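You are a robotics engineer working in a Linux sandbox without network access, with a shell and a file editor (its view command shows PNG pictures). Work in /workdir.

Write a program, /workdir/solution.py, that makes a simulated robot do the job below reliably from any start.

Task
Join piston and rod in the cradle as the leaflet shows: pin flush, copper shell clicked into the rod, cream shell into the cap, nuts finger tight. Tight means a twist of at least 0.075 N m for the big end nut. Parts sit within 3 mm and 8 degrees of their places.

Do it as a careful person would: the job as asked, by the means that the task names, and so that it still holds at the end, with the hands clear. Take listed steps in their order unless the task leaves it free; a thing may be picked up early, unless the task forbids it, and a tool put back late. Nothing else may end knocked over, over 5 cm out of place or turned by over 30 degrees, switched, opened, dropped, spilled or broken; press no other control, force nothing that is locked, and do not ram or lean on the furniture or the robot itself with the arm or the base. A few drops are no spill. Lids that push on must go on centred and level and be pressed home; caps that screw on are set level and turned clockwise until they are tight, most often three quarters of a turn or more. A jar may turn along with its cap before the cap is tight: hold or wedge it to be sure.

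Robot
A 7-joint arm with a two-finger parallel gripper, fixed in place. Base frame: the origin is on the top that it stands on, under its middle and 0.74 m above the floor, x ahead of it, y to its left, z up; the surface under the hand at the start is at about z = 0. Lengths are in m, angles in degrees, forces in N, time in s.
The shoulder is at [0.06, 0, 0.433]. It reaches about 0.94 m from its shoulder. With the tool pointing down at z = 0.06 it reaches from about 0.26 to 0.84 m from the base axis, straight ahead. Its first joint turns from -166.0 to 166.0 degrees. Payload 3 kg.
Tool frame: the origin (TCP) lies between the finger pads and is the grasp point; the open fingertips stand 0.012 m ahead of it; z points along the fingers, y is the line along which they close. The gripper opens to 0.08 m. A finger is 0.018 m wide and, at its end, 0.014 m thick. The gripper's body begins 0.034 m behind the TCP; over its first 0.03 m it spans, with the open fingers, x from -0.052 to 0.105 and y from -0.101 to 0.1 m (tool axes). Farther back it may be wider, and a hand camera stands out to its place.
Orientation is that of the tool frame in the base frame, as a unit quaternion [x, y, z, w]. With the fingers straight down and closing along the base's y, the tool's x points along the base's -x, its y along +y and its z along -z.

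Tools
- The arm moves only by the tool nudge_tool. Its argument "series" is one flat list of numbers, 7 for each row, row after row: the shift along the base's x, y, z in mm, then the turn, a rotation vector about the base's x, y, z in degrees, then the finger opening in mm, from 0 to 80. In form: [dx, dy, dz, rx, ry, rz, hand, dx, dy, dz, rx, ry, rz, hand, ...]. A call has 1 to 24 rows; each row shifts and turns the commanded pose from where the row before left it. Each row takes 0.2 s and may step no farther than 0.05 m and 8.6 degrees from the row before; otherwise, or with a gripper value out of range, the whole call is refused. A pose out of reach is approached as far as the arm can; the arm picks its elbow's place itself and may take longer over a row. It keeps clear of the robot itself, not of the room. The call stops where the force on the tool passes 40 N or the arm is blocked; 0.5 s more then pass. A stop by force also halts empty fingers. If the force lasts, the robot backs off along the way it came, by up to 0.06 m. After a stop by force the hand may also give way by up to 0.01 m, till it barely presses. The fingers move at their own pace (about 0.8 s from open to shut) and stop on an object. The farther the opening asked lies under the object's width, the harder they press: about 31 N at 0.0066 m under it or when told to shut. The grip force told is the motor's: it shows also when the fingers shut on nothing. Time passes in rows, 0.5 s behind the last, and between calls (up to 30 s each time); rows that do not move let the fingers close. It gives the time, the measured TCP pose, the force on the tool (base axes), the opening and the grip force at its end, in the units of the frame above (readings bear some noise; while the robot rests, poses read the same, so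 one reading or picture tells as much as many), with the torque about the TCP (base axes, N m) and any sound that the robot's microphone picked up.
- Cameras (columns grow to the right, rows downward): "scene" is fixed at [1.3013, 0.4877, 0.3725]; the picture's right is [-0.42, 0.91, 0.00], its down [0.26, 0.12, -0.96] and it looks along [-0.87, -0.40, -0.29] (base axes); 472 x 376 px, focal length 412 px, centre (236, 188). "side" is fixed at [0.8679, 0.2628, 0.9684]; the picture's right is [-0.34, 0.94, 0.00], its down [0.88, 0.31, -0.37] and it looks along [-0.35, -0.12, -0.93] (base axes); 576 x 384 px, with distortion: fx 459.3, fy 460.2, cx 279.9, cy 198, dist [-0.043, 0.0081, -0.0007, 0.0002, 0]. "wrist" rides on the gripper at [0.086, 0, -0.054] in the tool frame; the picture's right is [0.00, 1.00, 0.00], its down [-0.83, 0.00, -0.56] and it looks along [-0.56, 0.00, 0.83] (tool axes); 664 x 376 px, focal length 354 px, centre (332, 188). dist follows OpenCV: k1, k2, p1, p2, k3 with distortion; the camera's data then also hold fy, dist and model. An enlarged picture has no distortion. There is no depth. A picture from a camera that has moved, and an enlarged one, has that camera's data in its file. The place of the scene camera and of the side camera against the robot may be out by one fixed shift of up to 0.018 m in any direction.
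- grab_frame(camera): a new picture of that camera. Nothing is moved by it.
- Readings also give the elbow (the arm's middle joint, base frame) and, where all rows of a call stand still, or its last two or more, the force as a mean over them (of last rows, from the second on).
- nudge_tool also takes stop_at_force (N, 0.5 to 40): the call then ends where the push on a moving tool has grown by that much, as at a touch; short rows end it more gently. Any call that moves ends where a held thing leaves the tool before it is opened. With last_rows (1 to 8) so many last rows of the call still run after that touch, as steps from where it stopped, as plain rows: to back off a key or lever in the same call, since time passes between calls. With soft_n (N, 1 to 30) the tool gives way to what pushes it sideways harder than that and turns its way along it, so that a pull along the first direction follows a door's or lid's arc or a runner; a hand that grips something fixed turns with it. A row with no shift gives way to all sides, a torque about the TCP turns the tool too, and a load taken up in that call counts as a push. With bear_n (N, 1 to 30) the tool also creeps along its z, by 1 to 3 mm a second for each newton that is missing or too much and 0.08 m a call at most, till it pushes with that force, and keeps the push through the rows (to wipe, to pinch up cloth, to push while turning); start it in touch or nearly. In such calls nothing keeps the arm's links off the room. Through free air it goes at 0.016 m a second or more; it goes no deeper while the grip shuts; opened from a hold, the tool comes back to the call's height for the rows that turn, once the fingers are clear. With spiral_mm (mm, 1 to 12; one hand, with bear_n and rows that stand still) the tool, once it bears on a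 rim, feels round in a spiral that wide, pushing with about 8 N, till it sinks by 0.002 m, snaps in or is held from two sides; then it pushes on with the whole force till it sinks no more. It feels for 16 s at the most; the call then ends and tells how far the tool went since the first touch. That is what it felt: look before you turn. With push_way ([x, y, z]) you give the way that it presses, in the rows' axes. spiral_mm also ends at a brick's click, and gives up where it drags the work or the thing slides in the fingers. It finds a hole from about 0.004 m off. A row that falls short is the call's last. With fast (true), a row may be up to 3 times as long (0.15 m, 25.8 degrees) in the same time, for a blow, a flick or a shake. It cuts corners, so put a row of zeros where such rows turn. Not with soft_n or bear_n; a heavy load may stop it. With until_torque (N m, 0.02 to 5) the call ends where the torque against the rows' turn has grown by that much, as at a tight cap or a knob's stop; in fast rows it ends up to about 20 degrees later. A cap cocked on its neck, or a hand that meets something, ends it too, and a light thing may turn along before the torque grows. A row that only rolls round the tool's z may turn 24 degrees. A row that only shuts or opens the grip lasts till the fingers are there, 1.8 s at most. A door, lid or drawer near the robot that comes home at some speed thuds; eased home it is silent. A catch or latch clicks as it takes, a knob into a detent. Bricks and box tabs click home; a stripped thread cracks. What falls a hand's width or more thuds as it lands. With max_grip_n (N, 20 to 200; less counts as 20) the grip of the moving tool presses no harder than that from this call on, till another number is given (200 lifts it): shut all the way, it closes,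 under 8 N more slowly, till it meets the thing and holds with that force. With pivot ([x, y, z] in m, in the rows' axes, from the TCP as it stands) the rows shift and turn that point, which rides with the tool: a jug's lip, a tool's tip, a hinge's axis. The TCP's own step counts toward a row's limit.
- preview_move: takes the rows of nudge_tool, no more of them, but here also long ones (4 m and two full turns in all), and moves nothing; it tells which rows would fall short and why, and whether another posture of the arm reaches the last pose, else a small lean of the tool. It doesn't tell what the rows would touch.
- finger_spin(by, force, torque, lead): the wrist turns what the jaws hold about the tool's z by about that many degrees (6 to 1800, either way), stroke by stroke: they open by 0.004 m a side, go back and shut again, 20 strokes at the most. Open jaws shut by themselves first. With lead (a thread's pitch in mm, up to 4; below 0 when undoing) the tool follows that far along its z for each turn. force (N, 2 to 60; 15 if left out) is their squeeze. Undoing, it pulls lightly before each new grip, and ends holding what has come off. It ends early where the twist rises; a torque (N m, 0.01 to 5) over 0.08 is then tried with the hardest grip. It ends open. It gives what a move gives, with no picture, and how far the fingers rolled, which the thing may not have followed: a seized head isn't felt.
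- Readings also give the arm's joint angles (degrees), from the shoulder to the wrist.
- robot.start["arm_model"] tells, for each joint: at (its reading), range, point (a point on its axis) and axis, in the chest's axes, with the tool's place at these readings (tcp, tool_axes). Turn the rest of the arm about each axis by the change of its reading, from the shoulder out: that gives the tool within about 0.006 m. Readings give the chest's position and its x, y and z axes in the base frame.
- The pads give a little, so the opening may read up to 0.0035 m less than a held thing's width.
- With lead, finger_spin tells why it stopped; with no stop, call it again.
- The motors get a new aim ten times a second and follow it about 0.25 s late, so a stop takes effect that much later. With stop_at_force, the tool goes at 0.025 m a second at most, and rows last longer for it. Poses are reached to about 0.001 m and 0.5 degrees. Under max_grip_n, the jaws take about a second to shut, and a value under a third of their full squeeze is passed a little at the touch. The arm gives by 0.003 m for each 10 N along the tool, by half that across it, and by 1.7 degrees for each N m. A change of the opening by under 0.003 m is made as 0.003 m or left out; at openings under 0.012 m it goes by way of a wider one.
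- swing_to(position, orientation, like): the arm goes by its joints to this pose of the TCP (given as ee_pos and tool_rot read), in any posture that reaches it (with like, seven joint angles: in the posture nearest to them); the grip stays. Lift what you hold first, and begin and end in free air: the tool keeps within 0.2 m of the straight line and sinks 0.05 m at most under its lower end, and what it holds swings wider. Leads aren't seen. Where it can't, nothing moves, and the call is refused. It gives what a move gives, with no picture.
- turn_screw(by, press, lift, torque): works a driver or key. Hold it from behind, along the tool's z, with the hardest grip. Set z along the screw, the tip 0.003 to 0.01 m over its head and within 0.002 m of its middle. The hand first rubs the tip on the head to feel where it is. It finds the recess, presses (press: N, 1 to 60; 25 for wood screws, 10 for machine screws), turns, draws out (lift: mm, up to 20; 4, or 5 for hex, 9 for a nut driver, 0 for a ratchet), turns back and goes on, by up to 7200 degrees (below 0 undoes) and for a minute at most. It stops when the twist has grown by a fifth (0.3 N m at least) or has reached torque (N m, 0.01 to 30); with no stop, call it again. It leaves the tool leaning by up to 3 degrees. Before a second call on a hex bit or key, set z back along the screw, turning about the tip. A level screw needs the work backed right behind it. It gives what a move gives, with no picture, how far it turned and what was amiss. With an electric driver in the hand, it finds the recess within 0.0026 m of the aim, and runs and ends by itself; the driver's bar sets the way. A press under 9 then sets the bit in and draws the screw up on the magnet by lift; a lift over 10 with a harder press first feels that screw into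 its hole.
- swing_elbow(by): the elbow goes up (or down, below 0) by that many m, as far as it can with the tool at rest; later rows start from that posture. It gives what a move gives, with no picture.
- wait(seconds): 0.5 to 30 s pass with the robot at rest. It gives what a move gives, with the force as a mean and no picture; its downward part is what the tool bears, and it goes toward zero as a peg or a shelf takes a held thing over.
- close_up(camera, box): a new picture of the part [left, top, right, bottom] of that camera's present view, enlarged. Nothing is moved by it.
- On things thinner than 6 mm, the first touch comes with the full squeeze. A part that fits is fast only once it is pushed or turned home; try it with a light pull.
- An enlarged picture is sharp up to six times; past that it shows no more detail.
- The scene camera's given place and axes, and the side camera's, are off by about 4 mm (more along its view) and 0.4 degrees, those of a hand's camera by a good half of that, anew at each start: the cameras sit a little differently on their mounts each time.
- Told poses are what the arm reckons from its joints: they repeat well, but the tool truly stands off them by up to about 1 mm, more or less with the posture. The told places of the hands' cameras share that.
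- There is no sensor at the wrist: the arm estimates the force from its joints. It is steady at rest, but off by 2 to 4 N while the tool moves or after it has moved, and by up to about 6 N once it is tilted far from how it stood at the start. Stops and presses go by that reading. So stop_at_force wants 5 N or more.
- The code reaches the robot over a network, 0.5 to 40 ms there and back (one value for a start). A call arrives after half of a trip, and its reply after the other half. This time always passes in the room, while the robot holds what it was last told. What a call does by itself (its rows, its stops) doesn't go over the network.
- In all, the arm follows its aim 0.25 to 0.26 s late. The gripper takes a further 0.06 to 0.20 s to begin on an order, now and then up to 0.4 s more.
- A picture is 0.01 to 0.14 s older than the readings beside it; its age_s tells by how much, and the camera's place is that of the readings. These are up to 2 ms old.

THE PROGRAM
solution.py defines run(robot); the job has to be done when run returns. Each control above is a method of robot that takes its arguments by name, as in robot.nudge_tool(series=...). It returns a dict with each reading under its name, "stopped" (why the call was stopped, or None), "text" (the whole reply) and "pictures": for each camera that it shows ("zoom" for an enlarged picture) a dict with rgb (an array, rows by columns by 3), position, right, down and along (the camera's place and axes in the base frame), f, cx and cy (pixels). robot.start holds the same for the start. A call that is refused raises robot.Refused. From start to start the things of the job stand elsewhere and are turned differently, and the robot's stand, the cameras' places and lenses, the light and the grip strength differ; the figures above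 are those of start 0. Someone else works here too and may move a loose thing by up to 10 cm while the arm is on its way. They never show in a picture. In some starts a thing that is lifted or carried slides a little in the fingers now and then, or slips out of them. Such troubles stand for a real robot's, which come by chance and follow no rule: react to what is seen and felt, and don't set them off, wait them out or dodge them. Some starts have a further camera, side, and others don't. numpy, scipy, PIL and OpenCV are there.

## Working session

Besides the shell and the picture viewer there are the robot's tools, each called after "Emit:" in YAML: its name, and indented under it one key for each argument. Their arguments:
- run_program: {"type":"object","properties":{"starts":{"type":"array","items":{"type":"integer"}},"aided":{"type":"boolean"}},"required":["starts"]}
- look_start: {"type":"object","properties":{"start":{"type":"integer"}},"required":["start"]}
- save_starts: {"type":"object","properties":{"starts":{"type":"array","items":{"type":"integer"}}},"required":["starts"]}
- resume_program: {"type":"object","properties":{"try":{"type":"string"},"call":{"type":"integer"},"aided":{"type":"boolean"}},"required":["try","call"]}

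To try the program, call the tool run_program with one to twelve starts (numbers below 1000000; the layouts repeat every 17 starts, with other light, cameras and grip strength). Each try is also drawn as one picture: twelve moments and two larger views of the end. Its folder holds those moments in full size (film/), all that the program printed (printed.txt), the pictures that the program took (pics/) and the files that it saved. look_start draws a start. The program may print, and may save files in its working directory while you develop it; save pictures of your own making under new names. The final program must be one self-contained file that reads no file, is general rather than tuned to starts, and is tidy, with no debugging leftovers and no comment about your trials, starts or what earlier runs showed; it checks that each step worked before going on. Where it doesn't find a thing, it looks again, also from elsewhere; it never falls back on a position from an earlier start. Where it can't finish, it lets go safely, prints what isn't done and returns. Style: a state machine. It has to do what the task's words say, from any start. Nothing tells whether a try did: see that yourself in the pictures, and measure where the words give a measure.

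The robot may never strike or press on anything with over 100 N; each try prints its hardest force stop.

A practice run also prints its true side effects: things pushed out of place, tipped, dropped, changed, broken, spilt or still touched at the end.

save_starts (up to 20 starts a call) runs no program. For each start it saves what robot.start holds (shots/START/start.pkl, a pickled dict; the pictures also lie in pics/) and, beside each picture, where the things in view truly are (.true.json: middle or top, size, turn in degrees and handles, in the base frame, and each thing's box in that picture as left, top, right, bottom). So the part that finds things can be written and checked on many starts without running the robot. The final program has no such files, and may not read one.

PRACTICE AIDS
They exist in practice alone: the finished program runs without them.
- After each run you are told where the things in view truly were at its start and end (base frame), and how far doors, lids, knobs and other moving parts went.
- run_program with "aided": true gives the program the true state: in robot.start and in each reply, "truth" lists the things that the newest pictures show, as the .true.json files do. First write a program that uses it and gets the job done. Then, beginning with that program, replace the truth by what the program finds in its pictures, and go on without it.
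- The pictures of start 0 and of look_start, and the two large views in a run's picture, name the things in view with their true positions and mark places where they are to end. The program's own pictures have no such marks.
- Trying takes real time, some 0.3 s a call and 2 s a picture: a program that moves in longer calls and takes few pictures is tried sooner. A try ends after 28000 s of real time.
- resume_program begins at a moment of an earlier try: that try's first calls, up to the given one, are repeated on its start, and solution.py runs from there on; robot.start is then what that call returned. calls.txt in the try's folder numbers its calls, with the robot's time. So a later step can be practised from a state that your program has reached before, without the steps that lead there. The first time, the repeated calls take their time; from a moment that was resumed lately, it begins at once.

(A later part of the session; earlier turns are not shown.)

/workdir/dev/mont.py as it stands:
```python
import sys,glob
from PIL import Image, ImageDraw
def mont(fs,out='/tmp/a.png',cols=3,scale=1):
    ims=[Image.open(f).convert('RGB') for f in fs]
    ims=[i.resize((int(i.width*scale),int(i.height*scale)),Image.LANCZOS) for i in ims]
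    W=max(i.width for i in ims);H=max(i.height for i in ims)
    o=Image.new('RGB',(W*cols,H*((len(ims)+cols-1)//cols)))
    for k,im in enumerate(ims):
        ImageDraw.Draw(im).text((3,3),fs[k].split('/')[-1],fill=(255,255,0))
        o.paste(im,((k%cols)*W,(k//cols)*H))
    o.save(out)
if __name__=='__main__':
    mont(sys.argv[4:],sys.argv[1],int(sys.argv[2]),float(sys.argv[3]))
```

Emit:
run_program:
  starts: [918,919,920,923,924,927,928,931]

```text
start 918: the program ran to its end; ended at 1437 s after 799 calls; force stops 0; side effects: none; picture: runs/046_start918/film.png
truly, at the start (base frame, m): slipper piston middle [0.349, 0.077, 0.036], turned -10.0 degrees; forged rod middle [0.379, -0.038, 0.022], turned -53.0 degrees; bright piston pin middle [0.605, 0.343, 0.02], turned -41.0 degrees; big end cap middle [0.53, 0.027, 0.027], turned 96.0 degrees; copper rod shell middle [0.49, 0.364, 0.023], turned -9.0 degrees; cream cap shell middle [0.545, 0.276, 0.023], turned -100.0 degrees; big end nut middle [0.648, 0.087, 0.007], turned -86.0 degrees; big end nut middle [0.757, 0.367, 0.007], turned -45.0 degrees; piston cradle middle [0.449, 0.173, 0.089], turned 45.0 degrees; piston job board middle [0.463, 0.159, 0.012], turned 45.0 degrees
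truly, at the end (base frame, m): slipper piston middle [0.449, 0.173, 0.069], turned 45.0 degrees; forged rod middle [0.444, 0.178, 0.132], turned -136.0 degrees; bright piston pin middle [0.449, 0.172, 0.071], turned -45.0 degrees; big end cap middle [0.438, 0.184, 0.19], turned -137.0 degrees; copper rod shell middle [0.441, 0.181, 0.164], turned 44.0 degrees; cream cap shell middle [0.439, 0.183, 0.186], turned -136.0 degrees; big end nut middle [0.458, 0.164, 0.205], turned -123.0 degrees; big end nut middle [0.417, 0.206, 0.198], turned -1.0 degrees; piston cradle middle [0.449, 0.173, 0.089], turned 45.0 degrees
Setback: the pin has been moved.
Piston and rod are joined.

start 919: the program ran to its end; ended at 1547 s after 894 calls; force stops 0; side effects: none; picture: runs/046_start919/film.png
truly, at the start (base frame, m): slipper piston middle [0.181, 0.305, 0.036], turned -27.0 degrees; forged rod middle [0.273, 0.139, 0.022], turned -54.0 degrees; bright piston pin middle [0.499, 0.52, 0.02], turned -43.0 degrees; big end cap middle [0.457, 0.483, 0.027], turned 38.0 degrees; copper rod shell middle [0.562, 0.307, 0.011], turned 152.0 degrees; cream cap shell middle [0.426, 0.438, 0.023], turned 79.0 degrees; big end nut middle [0.489, 0.346, 0.019], turned 69.0 degrees; big end nut middle [0.715, 0.483, 0.007], turned -142.0 degrees; piston cradle middle [0.343, 0.35, 0.089], turned 45.0 degrees; piston job board middle [0.357, 0.336, 0.012], turned 45.0 degrees
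truly, at the end (base frame, m): slipper piston middle [0.343, 0.35, 0.069], turned -136.0 degrees; forged rod middle [0.338, 0.355, 0.132], turned -136.0 degrees; bright piston pin middle [0.343, 0.35, 0.071], turned -46.0 degrees; big end cap middle [0.332, 0.361, 0.19], turned 43.0 degrees; copper rod shell middle [0.335, 0.358, 0.164], turned -136.0 degrees; cream cap shell middle [0.332, 0.36, 0.186], turned 43.0 degrees; big end nut middle [0.311, 0.382, 0.198], turned -1.0 degrees; big end nut middle [0.352, 0.34, 0.205], turned -122.0 degrees; piston cradle middle [0.343, 0.35, 0.089], turned 45.0 degrees
Setback: the piston is not where it seemed to be.
Piston and rod are joined.

start 920: the program ran to its end; ended at 1271 s after 660 calls; force stops 0; side effects: none; picture: runs/046_start920/film.png
truly, at the start (base frame, m): slipper piston middle [0.314, 0.18, 0.036], turned 161.0 degrees; forged rod middle [0.379, 0.033, 0.022], turned -54.0 degrees; bright piston pin middle [0.605, 0.414, 0.02], turned -42.0 degrees; big end cap middle [0.546, 0.16, 0.027], turned 88.0 degrees; copper rod shell middle [0.525, 0.401, 0.023], turned -59.0 degrees; cream cap shell middle [0.625, 0.208, 0.023], turned -143.0 degrees; big end nut middle [0.634, 0.543, 0.007], turned 97.0 degrees; big end nut middle [0.601, 0.311, 0.019], turned -44.0 degrees; piston cradle middle [0.449, 0.244, 0.089], turned 45.0 degrees; piston job board middle [0.463, 0.23, 0.012], turned 45.0 degrees; piston leaflet middle [0.179, 0.432, 0.133], turned 38.0 degrees
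truly, at the end (base frame, m): slipper piston middle [0.449, 0.243, 0.069], turned -136.0 degrees; forged rod middle [0.444, 0.249, 0.132], turned -136.0 degrees; bright piston pin middle [0.449, 0.243, 0.071], turned 134.0 degrees; big end cap middle [0.438, 0.254, 0.19], turned -136.0 degrees; copper rod shell middle [0.441, 0.252, 0.164], turned 44.0 degrees; cream cap shell middle [0.438, 0.254, 0.186], turned 43.0 degrees; big end nut middle [0.458, 0.234, 0.205], turned 117.0 degrees; big end nut middle [0.417, 0.276, 0.197], turned -119.0 degrees; piston cradle middle [0.449, 0.244, 0.089], turned 45.0 degrees
Piston and rod are joined.

start 923: the program ran to its end; ended at 1491 s after 851 calls; force stops 0; side effects: none; picture: runs/046_start923/film.png
truly, at the start (base frame, m): slipper piston middle [0.283, 0.06, 0.036], turned 4.0 degrees; forged rod middle [0.241, -0.095, 0.022], turned -99.0 degrees; bright piston pin middle [0.67, 0.015, 0.02], turned -88.0 degrees; big end cap middle [0.511, -0.122, 0.027], turned -46.0 degrees; copper rod shell middle [0.324, -0.187, 0.01], turned -85.0 degrees; cream cap shell middle [0.591, -0.175, 0.017], turned -153.0 degrees; big end nut middle [0.781, 0.124, 0.007], turned 92.0 degrees; big end nut middle [0.455, -0.196, 0.007], turned -152.0 degrees; piston cradle middle [0.44, 0.005, 0.089], turned 0.0 degrees; piston job board middle [0.44, -0.015, 0.012], turned 0.0 degrees
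truly, at the end (base frame, m): slipper piston middle [0.44, 0.004, 0.069], turned -1.0 degrees; forged rod middle [0.44, 0.012, 0.132], turned 179.0 degrees; bright piston pin middle [0.44, 0.004, 0.071], turned 89.0 degrees; big end cap middle [0.44, 0.02, 0.19], turned -1.0 degrees; copper rod shell middle [0.44, 0.016, 0.164], turned 179.0 degrees; cream cap shell middle [0.44, 0.02, 0.186], turned 180.0 degrees; big end nut middle [0.44, 0.05, 0.198], turned 16.0 degrees; big end nut middle [0.439, -0.008, 0.205], turned -106.0 degrees; piston cradle middle [0.44, 0.005, 0.089], turned 0.0 degrees
Setback: the copper shell is not where it seemed to be.
Setback: the first nut has slipped out of the fingers.
Piston and rod are joined.

start 924: the program ran to its end; ended at 1763 s after 1058 calls; force stops 0; side effects: none; picture: runs/046_start924/film.png
truly, at the start (base frame, m): slipper piston middle [0.562, 0.227, 0.036], turned -59.0 degrees; forged rod middle [0.344, 0.068, 0.022], turned -57.0 degrees; bright piston pin middle [0.569, 0.449, 0.02], turned -43.0 degrees; big end cap middle [0.285, 0.197, 0.027], turned -54.0 degrees; copper rod shell middle [0.688, 0.283, 0.011], turned 37.0 degrees; cream cap shell middle [0.731, 0.339, 0.011], turned 138.0 degrees; big end nut middle [0.545, 0.379, 0.019], turned 32.0 degrees; big end nut middle [0.495, 0.419, 0.019], turned 106.0 degrees; piston cradle middle [0.414, 0.279, 0.089], turned 45.0 degrees; piston job board middle [0.428, 0.265, 0.012], turned 45.0 degrees
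truly, at the end (base frame, m): slipper piston middle [0.414, 0.279, 0.069], turned -136.0 degrees; forged rod middle [0.408, 0.284, 0.132], turned -136.0 degrees; bright piston pin middle [0.414, 0.279, 0.071], turned -46.0 degrees; big end cap middle [0.403, 0.29, 0.19], turned 44.0 degrees; copper rod shell middle [0.405, 0.287, 0.164], turned 44.0 degrees; cream cap shell middle [0.403, 0.29, 0.186], turned 44.0 degrees; big end nut middle [0.422, 0.27, 0.205], turned 0.0 degrees; big end nut middle [0.382, 0.312, 0.198], turned 60.0 degrees; piston cradle middle [0.414, 0.279, 0.089], turned 45.0 degrees
Setback: the rod has shifted in the fingers.
Setback: the first nut is not where it seemed to be.
Setback: the first nut has slipped out of the fingers.
Setback: the second nut has slipped out of the fingers.
Piston and rod are joined.

start 927: the program ran to its end; ended at 1500 s after 803 calls; force stops 0; side effects: none; picture: runs/046_start927/film.png
truly, at the start (base frame, m): slipper piston middle [0.505, 0.039, 0.032], turned -63.0 degrees; forged rod middle [0.344, -0.002, 0.022], turned -72.0 degrees; bright piston pin middle [0.569, 0.379, 0.02], turned -43.0 degrees; big end cap middle [0.568, 0.129, 0.027], turned 79.0 degrees; copper rod shell middle [0.636, 0.167, 0.012], turned 38.0 degrees; cream cap shell middle [0.506, 0.303, 0.023], turned -33.0 degrees; big end nut middle [0.539, 0.188, 0.019], turned -108.0 degrees; big end nut middle [0.454, 0.325, 0.019], turned 96.0 degrees; piston job board middle [0.428, 0.195, 0.012], turned 45.0 degrees; piston cradle middle [0.414, 0.209, 0.089], turned 45.0 degrees
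truly, at the end (base frame, m): slipper piston middle [0.414, 0.208, 0.069], turned 44.0 degrees; forged rod middle [0.408, 0.214, 0.132], turned -136.0 degrees; bright piston pin middle [0.414, 0.208, 0.071], turned -46.0 degrees; big end cap middle [0.403, 0.22, 0.19], turned -136.0 degrees; copper rod shell middle [0.405, 0.217, 0.164], turned 44.0 degrees; cream cap shell middle [0.403, 0.219, 0.186], turned 43.0 degrees; big end nut middle [0.422, 0.199, 0.205], turned -123.0 degrees; big end nut middle [0.382, 0.241, 0.197], turned 119.0 degrees; piston cradle middle [0.414, 0.209, 0.089], turned 45.0 degrees
truly, parts that move: crane pump handle turns from 0 (shut) to 40 (open) degrees: -0 at the start, -0 to -0 on the way, -0 at the end
Setback: the cream shell is not where it seemed to be.
Piston and rod are joined.

start 928: the program ran to its end; ended at 1304 s after 703 calls; force stops 0; side effects: none; picture: runs/046_start928/film.png
truly, at the start (base frame, m): slipper piston middle [0.12, 0.276, 0.036], turned 45.0 degrees; forged rod middle [0.202, 0.21, 0.022], turned -53.0 degrees; bright piston pin middle [0.428, 0.591, 0.02], turned -42.0 degrees; big end cap middle [0.339, 0.564, 0.027], turned 133.0 degrees; copper rod shell middle [0.606, 0.479, 0.011], turned 68.0 degrees; cream cap shell middle [0.42, 0.489, 0.023], turned -61.0 degrees; big end nut middle [0.444, 0.45, 0.019], turned 73.0 degrees; big end nut middle [0.393, 0.337, 0.019], turned 157.0 degrees; piston cradle middle [0.272, 0.421, 0.089], turned 45.0 degrees; piston job board middle [0.286, 0.407, 0.012], turned 45.0 degrees
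truly, at the end (base frame, m): slipper piston middle [0.272, 0.42, 0.069], turned 45.0 degrees; forged rod middle [0.267, 0.426, 0.132], turned -136.0 degrees; bright piston pin middle [0.272, 0.42, 0.071], turned -45.0 degrees; big end cap middle [0.261, 0.432, 0.19], turned 44.0 degrees; copper rod shell middle [0.264, 0.429, 0.164], turned 44.0 degrees; cream cap shell middle [0.262, 0.431, 0.186], turned -136.0 degrees; big end nut middle [0.281, 0.411, 0.205], turned 58.0 degrees; big end nut middle [0.24, 0.453, 0.198], turned 59.0 degrees; piston cradle middle [0.272, 0.421, 0.089], turned 45.0 degrees
Piston and rod are joined.

start 931: the program ran to its end; ended at 568 s after 340 calls; force stops 0; side effects: none; picture: runs/046_start931/film.png
truly, at the start (base frame, m): slipper piston middle [0.34, 0.23, 0.036], turned 90.0 degrees; forged rod middle [0.445, 0.241, 0.022], turned -12.0 degrees; bright piston pin middle [0.335, 0.67, 0.02], turned 3.0 degrees; big end cap middle [0.508, 0.571, 0.027], turned 15.0 degrees; copper rod shell middle [0.36, 0.33, 0.023], turned -92.0 degrees; cream cap shell middle [0.391, 0.575, 0.023], turned -4.0 degrees; big end nut middle [0.466, 0.361, 0.019], turned -14.0 degrees; big end nut middle [0.534, 0.47, 0.007], turned 176.0 degrees; piston cradle middle [0.345, 0.44, 0.089], turned 90.0 degrees; piston job board middle [0.365, 0.44, 0.012], turned 90.0 degrees; piston leaflet middle [0.087, 0.458, 0.133], turned 89.0 degrees
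truly, at the end (base frame, m): slipper piston middle [0.345, 0.441, 0.07], turned 94.0 degrees; forged rod middle [0.366, 0.385, 0.049], turned 140.0 degrees; bright piston pin middle [0.335, 0.67, 0.02], turned 0.0 degrees; big end cap middle [0.508, 0.571, 0.027], turned 15.0 degrees; copper rod shell middle [0.386, 0.324, 0.023], turned -131.0 degrees; cream cap shell middle [0.391, 0.575, 0.023], turned -4.0 degrees; big end nut middle [0.466, 0.361, 0.019], turned -14.0 degrees; big end nut middle [0.534, 0.47, 0.007], turned 176.0 degrees; piston cradle middle [0.345, 0.44, 0.089], turned 90.0 degrees
Setback: the rod has slipped out of the fingers.
Setback: the rod cannot be got at.
Setback: the rod cannot be got at.
Setback: the rod cannot be got at.
Setback: the rod cannot be got at.
Setback: the rod cannot be got at.
Setback: the rod cannot be got at.
Setback: the rod cannot be got at.
Setback: the rod cannot be got at.
Setback: the rod cannot be got at.
Setback: the rod cannot be got at.
Setback: the rod cannot be got at.
Not fitted: rod, pin, copper shell, cream shell, cap, first nut, second nut.
```

```bash
cd /workdir; ls runs/046_start931/pics | tail -60 | tr '\n' ' '; cat dev/pic.py; cat dev/drops.py; cat dev/fake.py
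```

```text
287_zoom.json 287_zoom.png 289_zoom.json 289_zoom.png 295_wrist.json 295_wrist.png 297_zoom.json 297_zoom.png 299_zoom.json 299_zoom.png 305_wrist.json 305_wrist.png 307_zoom.json 307_zoom.png 309_zoom.json 309_zoom.png 314_wrist.json 314_wrist.png 317_zoom.json 317_zoom.png 319_zoom.json 319_zoom.png 324_wrist.json 324_wrist.png 326_zoom.json 326_zoom.png 329_zoom.json 329_zoom.png 334_wrist.json 334_wrist.png 336_zoom.json 336_zoom.png 338_zoom.json 338_zoom.png 344_wrist.json 344_wrist.png 346_zoom.json 346_zoom.png 348_zoom.json 348_zoom.png 353_wrist.json 353_wrist.png 355_zoom.json 355_zoom.png 358_zoom.json 358_zoom.png 363_wrist.json 363_wrist.png 365_zoom.json 365_zoom.png 367_zoom.json 367_zoom.png 373_wrist.json 373_wrist.png 375_zoom.json 375_zoom.png 377_zoom.json 377_zoom.png 382_wrist.json 382_wrist.png """pic.py cols scale run:call,call ... -> /tmp/m.png"""
import subprocess, os, sys, glob
os.system('rm -f /tmp/m.png')
def files(name):
    d='/workdir/runs/'+name
    calls=[int(l.split()[0]) for l in open(d+'/calls.txt') if l.split()[-1] in ('close_up','grab_frame')]
    return dict(zip(calls,sorted((f for f in glob.glob(d+'/pics/*.png') if '/000_' not in f),key=lambda f:int(f.split('/')[-1].split('_')[0]))))
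fs=[files(a.split(':')[0])[int(n)] for a in sys.argv[3:] for n in a.split(':')[1].split(',')]
subprocess.run(['python3','/workdir/dev/mont.py','/tmp/m.png',sys.argv[1],sys.argv[2],*fs])
"""usage: drops.py part_step n seed0 : drop the part of that step near its way, plan until the step is done"""
from fake import *
import os; WIDE=os.environ.get('WIDE')
def advance(job,k):
    for st in job.steps[:k]:
        if isinstance(st,ClickShell) and not st.host.fitted and not st.seats(): st.host.pose=job.bench.rested(st.host.shape,pose(st.host.middle)@UPSIDE_DOWN@pose(-st.host.shape.middle))
        st.part.pose=st.seats()[0]; st.finish()
def drop(job,part,rng):
    b=job.bench; old=part.middle
    for _ in range(2000):
        mid=apply(b.cradle,[rng.uniform(-.33,.33),rng.uniform(-.2,.145),0]) if WIDE else old+rng.uniform(0,0.8)*(b.cradle[:3,3]-old)+[*rng.normal(0,0.05,2),0]
        R=(turn(z=rng.uniform(0,360))@part.rests[rng.integers(len(part.rests))])[:3,:3]
        T=b.rested(part.shape,pose(mid,R)@pose(-part.shape.middle))
        g=b.ground(apply(T,part.shape.hull)); c=apply(inverse(b.cradle),mid)/MM
        if np.ptp(g)<1e-6 and part.shape.boxes.gap(moved(T,EZ*0.002),b.things(part))[0]>0.5 and -225<c[1]<145 and np.hypot(*mid[:2])>0.27:
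            part.pose=T; return f"drop {part.name} {c[:2].round()} up{T[2,:3].round(1)}"
def case(k,seed):
    rng=np.random.default_rng([k,seed]); i=int(rng.integers(17)); job=make(str(i)); advance(job,k)
    if k>1: job.precautions=[]
    return job,f'{k}:{seed} L{i} '+drop(job,job.steps[k].part,rng)
if __name__=='__main__':
  for k in map(int,sys.argv[1].split(',')):
    bad=0
    for seed in range(int(sys.argv[3]),int(sys.argv[3])+int(sys.argv[2])):
        LOG.clear(); job,text=case(k,seed); job.steps=job.steps[:k+1]; job.review=job.leave=lambda:None
        if k==1: job.precautions=[]
        job.PATIENCE=6
        try: job.run()
        except Exception: LOG.append(traceback.format_exc())
        ok=not job.undone(); bad+=not ok
        if not ok or '!!' in ''.join(LOG): print(text,'OK' if ok else 'FAIL',' | '.join(dict.fromkeys(LOG)).replace('\n',''),flush=True)
    print('step',k,'failed',bad,'of',sys.argv[2],flush=True)
"""kinematics-only stand-in. usage: fake.py 3 4:7 ... (layout:seed moves a part / drops one)"""
import sys, pickle, time, traceback; sys.path.insert(0,'/workdir/dev')
import sol
from sol import *
import lay
np.set_printoptions(precision=2, suppress=True, linewidth=200)
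class Refused(Exception): pass
class Fake:
    Refused=Refused
    def __init__(s,i):
        s.start=pickle.load(open(f'/workdir/shots/{i}/start.pkl','rb')); s.kin=Kinematics(s.start); s.q=np.radians(s.start['joint angles'])
        s.kin.limits=np.radians(s.start['arm_model']['range'])
        s.aim=s.kin.tools([s.q])[0]; s.open=80; s.width=0; s.swings=0; s.spun=0
    def reply(s,stopped=None,text=''):
        T=s.kin.tools([s.q])[0]
        return {'ee_pos':T[:3,3],'tool_rot':Rotation.from_matrix(T[:3,:3]).as_quat(),'joint angles':np.degrees(s.q),'opening':max(s.open,s.width)*MM,'force':[0,0,0],'text':text,'stopped':stopped}
    def nudge_tool(s,series,**o):
        for r in np.reshape(series,(-1,7)):
            s.aim=pose(s.aim[:3,3]+r[:3]*MM,(turn(*r[3:6])@s.aim)[:3,:3]); s.open=r[6]
            if r[6]>s.width: s.width=0
        q,ok=s.kin.solve(s.aim,s.q,ease=0.0); s.q=q[0]
        return s.reply(None if ok[0] else 'out of reach', 'heard: snap' if o.get('stop_at_force')==5 else '')
    def swing_to(s,position,orientation,like):
        s.aim=pose(position,Rotation.from_quat(orientation).as_matrix()); s.q=s.kin.solve(s.aim,np.radians(like),ease=0)[0][0]; s.swings+=1
        return s.reply()
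    def finger_spin(s,by,**o):
        s.width=0; s.open=21; return s.reply('the twist at the wrist rose to the torque asked for')
class Pic:
    def __init__(s,arm): s.pose=s.nominal=arm.pose@arm.mount; s.eye=s.pose[:3,3]; s.tool=arm.pose
Arm.picture=lambda s,*a:Pic(s)
Arm.mosaic=lambda s:Pic(s)
Sight.track=lambda s,part,v,strays,*a,**k:Fit(200,.9,strays[0] if part.engaged and 'nut' in part.name else part.pose)
def measure(s,part):
    v=[s.look_at(part)]; v.append(s.look_at(part,v)); return v
Sight.measure=measure
Sight.follow_cradle=lambda s:None
_pick=Hand.pick
def pick(s,part,plan):
    g=s.arm.set_grip
    def sg(o,**k):
        if o==0: s.arm.robot.width=plan.grasp.width
        g(o,**k)
    s.arm.set_grip=sg
    try: _pick(s,part,plan)
    finally: del s.arm.set_grip
Hand.pick=pick
def from_truth(job, things):
    b = job.bench; nuts = list(b.nuts)
    names = {'slipper piston': b.piston, 'forged rod': b.rod, 'big end cap': b.cap, 'copper rod shell': b.copper, 'cream cap shell': b.cream, 'bright piston pin': b.pin}
    h = job.sight.heading(b.cradle)
    for t in things:
        p = (nuts.pop() if nuts else None) if t['name'] == 'big end nut' else names.get(t['name'])
        if not p: continue
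        R = turn(z=t['yaw']) @ p.rests[0]
        if p is b.rod: R = turn(z=h + (t['yaw'] - h - 83 + 90) % 180 - 90) @ ON_FACE
        if p is b.pin: R = turn(z=h)
        p.pose = pose(t['centre']) @ R @ pose(-p.shape.middle)
    if b.pin.pose is None: b.pin.pose=b.cradle@shift(230,10,20)
def real_layout(job,i):
    """poses as measured in a real run of this layout, if there is one"""
    try: st=pickle.load(open(f'/workdir/dev/layout{i}.pkl','rb'))
    except FileNotFoundError: return False
    job.bench.fixture.pose=st[0]
    for p,T in zip(job.bench.parts,st[1]): p.pose=T
    return True
def displace(job,part,rng,drop):
    b=job.bench; old=part.pose
    for _ in range(500):
        d=rng.uniform(-1,1,2)*(0.25 if drop else 0.1)
        if np.linalg.norm(d)>(0.25 if drop else 0.1): continue
        R=old[:3,:3]
        if drop: R=(turn(z=rng.uniform(0,360))@part.rests[rng.integers(len(part.rests))])[:3,:3]
        mid=apply(old,part.shape.middle)+[*d,0]
        T=b.rested(part.shape,pose(mid,R)@pose(-part.shape.middle))
        g=b.ground(apply(T,part.shape.hull)); c=apply(inverse(b.cradle),mid)/MM
        if np.ptp(g)<1e-6 and part.shape.boxes.gap(T,b.things(part))[0]>2 and -215<c[1]<140 and abs(c[0])<420 and np.hypot(mid[0]-.06,mid[1])<0.8 and np.hypot(mid[0],mid[1])>0.28:
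            part.pose=T; return f"{'drop' if drop else 'move'} {part.name} {c.round()} up{T[2,:3].round(1)}"
    return 'none'
LOG=[]
class Dev(Job):
    def choose(s):
        if s.event and s.undone() and s.undone()[0].part is s.event[0]:
            LOG.append(displace(s,*s.event)); s.event=None
        s.t=time.time(); return super().choose()
    def fetch(s):
        p=s.plan; LOG.append(f"{type(s.task).__name__[:3]}:{s.task.part.name[:3]} c{p.cost:.1f}"+(' skew' if np.any(p.grasp.skew) else '')+(f" {time.time()-s.t:.0f}s" if time.time()-s.t>6 else ''))
        if s.stop and s.stop(s): raise StopIteration
        return super().fetch()
    def recover(s):
        if s.rounds['setbacks']>=4: return s.leave
        return super().recover()
    stop=None
sol.print=lambda *a: LOG.append('\n  !! '+a[0]) if str(a[0]).startswith(('Setback','Not fitted')) else None
def make(arg):
    i,_,seed=arg.partition(':'); i=int(i)
    job=Dev(Fake(i)); b=job.bench; job.event=None
    if not real_layout(job,i):
        x,y,a=lay.CR[i]; b.fixture.pose=pose([x,y,0])@turn(z=a); from_truth(job,lay.things(i))
    job.oriented=True; job.orient=job.choose; b.board=b.cradle
    if seed:
        rng=np.random.default_rng([i,int(seed)]); job.event=(b.parts[int(seed)%8],rng,int(seed)>=100)
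    return job
def why(job, tools, opening, touched, without=()):
    b = job.bench
    obs = dict(table=TABLE.at(b.cradle), board=BOARD.at(b.cradle), stand=STAND, **{n: B.at(b.cradle) for n, B in dict(rails=RAILS, chocks=CHOCKS, fixture=FIXTURE, bolts=BOLTS, leaflet=LEAFLET).items()}, **{p.name: p.shape.boxes.at(p.pose) for p in b.known(*without)})
    for T in tools:
        out = [(bn, n, round(float(g), 1)) for bn, body in dict(hand=HAND, wrist=WRIST, fingers=fingers(opening)).items() for n, B in obs.items()
               if (g := body.gap(T, B)[0]) < 2.5 and not (bn == 'fingers' and (n in [p.name for p in touched] or n in ('table', 'board') and g > -1.5))]
        q,c=job.arm.kinematics.postures(T, b.obstacles(*without))
        print('   ', out, np.degrees(q[0]).round(), c)
def from_state(path, layout=0):
    st=pickle.load(open('/workdir/runs/'+path,'rb')); robot=Fake(layout); robot.start=st['start']; robot.kin=Kinematics(robot.start); robot.kin.limits=np.radians(robot.start['arm_model']['range'])
    job=Dev(robot); job.event=None; job.bench.fixture.pose=job.bench.board=st['cradle']; job.oriented=True; job.orient=job.choose
    for part,(T,f),s in zip(job.bench.parts,st['parts'],st['solids']):
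        part.pose,part.fitted=T,f
        if s: part.shape=Shape(s)
    return job
if __name__=='__main__':
    for arg in sys.argv[1:]:
        LOG.clear(); t=time.time(); job=make(arg)
        try: job.run()
        except Exception: LOG.append(traceback.format_exc())
        print(arg,'OK' if not job.undone() else 'FAIL',f'{time.time()-t:.0f}s swings {job.arm.robot.swings} |',' | '.join(LOG),flush=True)
```

View /workdir/runs/046_start931/film.png

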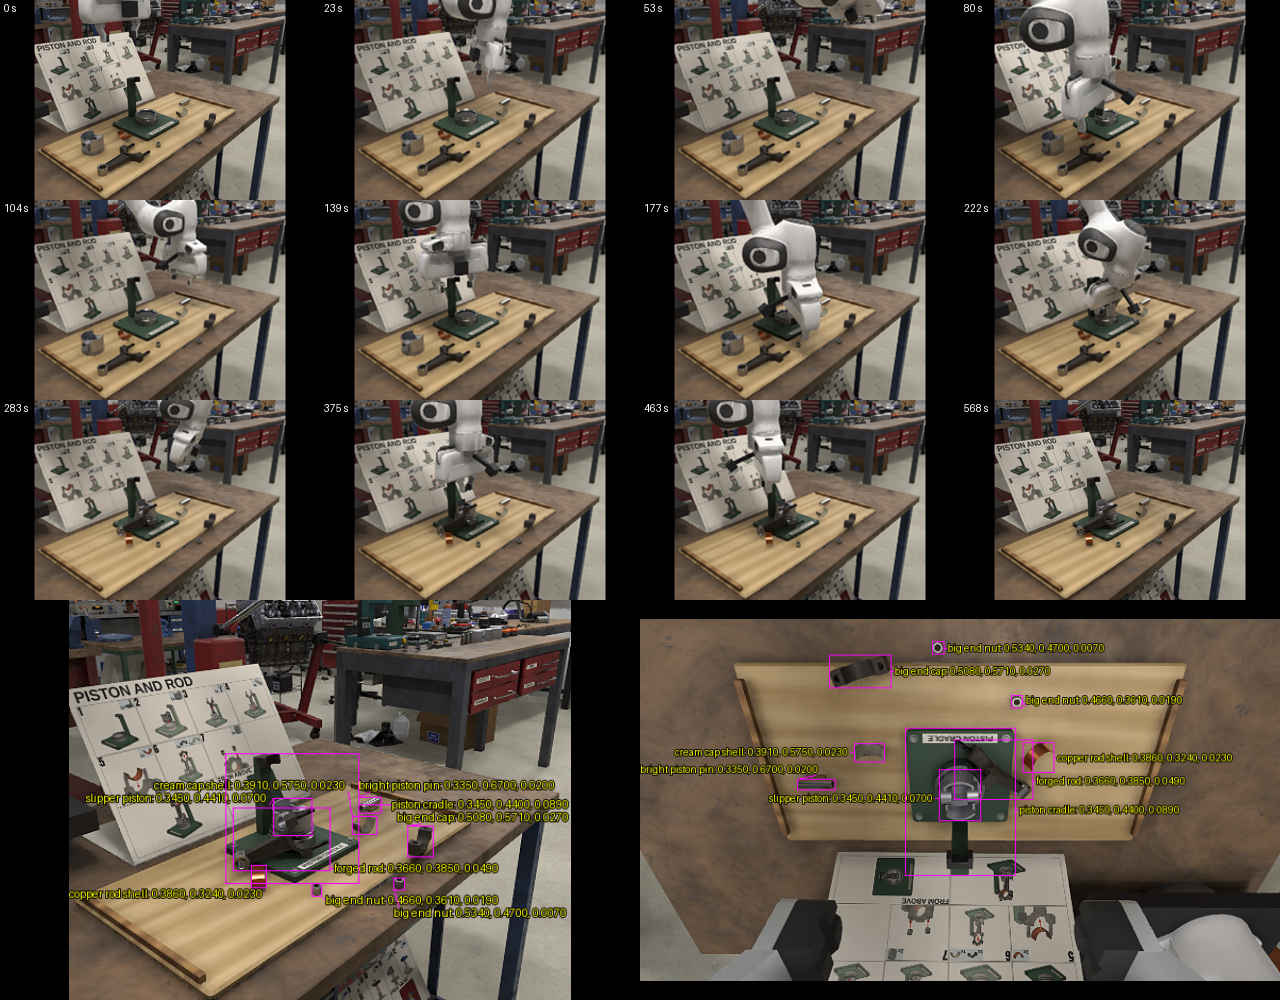

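```bash
cd /workdir && tail -22 runs/046_start931/calls.txt | tr '\n' ';'; cat dev/off.py; cat dev/t_why.py; cat dev/t_820.py | head -30; python3 dev/mont.py /tmp/m.png 2 1 runs/046_start931/pics/{375,377,365,367}_zoom.png
```

```text
319 527.5 s nudge_tool;320 528.9 s swing_to;321 529.0 s grab_frame;322 531.0 s swing_to;323 531.0 s close_up;324 536.6 s swing_to;325 536.6 s close_up;326 541.2 s nudge_tool;327 542.7 s nudge_tool;328 545.6 s nudge_tool;329 546.9 s swing_to;330 546.9 s grab_frame;331 549.2 s swing_to;332 549.2 s close_up;333 555.0 s swing_to;334 555.0 s close_up;335 559.4 s nudge_tool;336 560.9 s nudge_tool;337 564.0 s nudge_tool;338 565.9 s swing_to;339 565.9 s grab_frame;340 567.8 s swing_to;"""offline access to a run's pictures: R=Run('023_start9'); R.view(55), R.mosaic(26), R.bench"""
import glob, json, pickle, sys, time
sys.path.insert(0,'/workdir/dev')
from sol import *
from PIL import Image
from t7 import load, draw
np.set_printoptions(precision=2, suppress=True, linewidth=200)
class Run:
    def __init__(s, name, state=None):
        s.d='/workdir/runs/'+name
        s.calls=[int(l.split()[0]) for l in open(s.d+'/calls.txt') if l.split()[-1] in ('close_up','grab_frame')]
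        s.files=dict(zip(s.calls,sorted((f for f in glob.glob(s.d+'/pics/*.png') if '/000_' not in f),key=lambda f:int(f.split('/')[-1].split('_')[0]))))
        fs=sorted(glob.glob(s.d+'/state_*.pkl'),key=lambda f:int(f.split('_')[-1][:-4]))
        s.st=pickle.load(open(s.d+f'/state_{state}.pkl' if state else fs[-1],'rb'))
        s.bench=Bench(); s.bench.fixture.pose=s.bench.board=s.st['cradle']
        for p,(T,f) in zip(s.bench.parts,s.st['parts']): p.pose,p.fitted=T,f
        for p,x in zip(s.bench.parts,s.st.get('solids',[])):
            if x: p.shape=Shape(x)
        s.sight=Sight(None,s.bench)
    def wrap(s,p,opening=80):
        v=View(p,s.st['corr']); v.rgb=np.uint8(np.clip(p['rgb'],0,255)); v.hand=fingers(opening).grown(0.4).at(inverse(MOUNT@s.st['corr'])); return v
    def view(s,n,opening=80): return s.wrap(load(s.files[n]),opening)
    def mosaics(s): 
        out=[];skip=0
        for n in s.calls:
            if n>skip and all(n+k in s.files for k in range(4)): out.append(n+3); skip=n+3
        return out
    def mosaic(s,n):
        t=[load(s.files[k]) for k in range(n-3,n+1)]
        halves=[stitch(*[x['rgb'].swapaxes(0,1) for x in t[k:k+2]]).swapaxes(0,1) for k in (0,2)]
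        return s.wrap({**t[0],'rgb':stitch(*halves)})
def show(items,out='/tmp/m.png',cols=3,crop=None):
    ims=[]
    for v,things in items:
        rgb=v.rgb; v.rgb=np.uint8(np.clip(255*(np.clip(rgb,0,255)/255)**0.7,0,255)); im=draw(v,things); v.rgb=rgb
        if im.shape[1]>700:
            x,y=np.clip(v.project(apply(things[0][1],things[0][0].middle)).astype(int),[166,94],v.size-[166,94])
            im=cv2.resize(im[y-94:y+94,x-166:x+166],None,fx=2,fy=2,interpolation=cv2.INTER_NEAREST)
        ims.append(im)
    while len(ims)%cols: ims.append(ims[0]*0)
    Image.fromarray(np.vstack([np.hstack(ims[k:k+cols]) for k in range(0,len(ims),cols)])).save(out)
import os; os.environ['WIDE']='1'
from drops import *
for a in sys.argv[1:]:
    k,seed=map(int,a.split(':')); job,text=case(k,seed); part=job.steps[k].part; b=job.bench; h=job.hand
    gs=part.grasps+part.other_grasps
    T=np.array([part.pose@g.taking for g in gs])
    room=np.array([h.room(t,g.opening,[part])[0] for t,g in zip(T,gs)])
    print(text,'base',(part.middle/MM).round(),'axis',(inverse(b.cradle)@part.pose)[:3,2].round(2),'free',(room>0).sum(),'picks',len(h.picks(part,gs)),len(h.any_picks(part)))
    for i in np.argsort(-room)[:2]:
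        print('  w',gs[i].width,'room',room[i].round(1),'tilt',round(tilt_of(T[i])),end=''); why(job,[T[i]],gs[i].opening,[part])
import sys
if sys.argv[1]=='old': sys.path.insert(0,'/tmp/old')
from drops import *
import glob, json, sol
from PIL import Image
d='/workdir/runs/043_start820'
calls=[int(l.split()[0]) for l in open(d+'/calls.txt') if l.split()[-1] in ('close_up','grab_frame')]
files=dict(zip(calls,sorted((f for f in glob.glob(d+'/pics/*.png') if '/000_' not in f),key=lambda f:int(f.split('/')[-1].split('_')[0]))))
def view(n):
    p=json.load(open(files[n][:-3]+'json')); p['rgb']=np.array(Image.open(files[n]).convert('RGB')); return View(p)
job=make('4'); advance(job,2); job.precautions=[]; b=job.bench
vs=[view(280),view(285)]; v=vs[0]
spot=v.on_plane(v.size/2,0.02)
T=job.sight.candidates(b.pin,v,b.lying(b.pin,spot,True),25,2)[0]
f=job.sight.fit(b.pin,vs,T,spread(4,6),2,sway=3); b.pin.pose=f.pose; b.pin.pose=b.rested(PIN,b.settled(b.pin))
print(sol.__file__,'pin',(inverse(b.cradle)@b.pin.pose)[:3,[0,3]].T*[[1],[1000]],round(f.agreement,2))

T0=b.pin.pose
_fit=InsertPin.fit
def fit(s,plan): LOG.append(f'side {(inverse(s.bench.cradle)@plan.path[-1])[0,3]/MM:.0f}'); _fit(s,plan)
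InsertPin.fit=fit

v=view(290); tool=v.told@inverse(MOUNT); C=inverse(b.cradle)
print('real pick tool z',(C@tool)[:3,2],'x',(C@tool)[:3,0],'tip',apply(C@tool,[0,0,.042])/MM)
tool=view(314).told@inverse(MOUNT); print('real hover tool z',(C@tool)[:3,2],'x',(C@tool)[:3,0],'at',(C@tool)[:3,3]/MM)
rng=np.random.default_rng(0)
for k in range(14):
    LOG.clear(); job=make('4'); advance(job,2); job.precautions=[]; b=job.bench
    b.pin.pose=b.rested(PIN,T0@shift(*rng.normal(0,1.5,3))@turn(y=rng.normal(0,3),z=rng.normal(0,3))@turn(x=rng.uniform(0,360))); b.pin.pose=b.settled(b.pin)
    for n in b.nuts:
```

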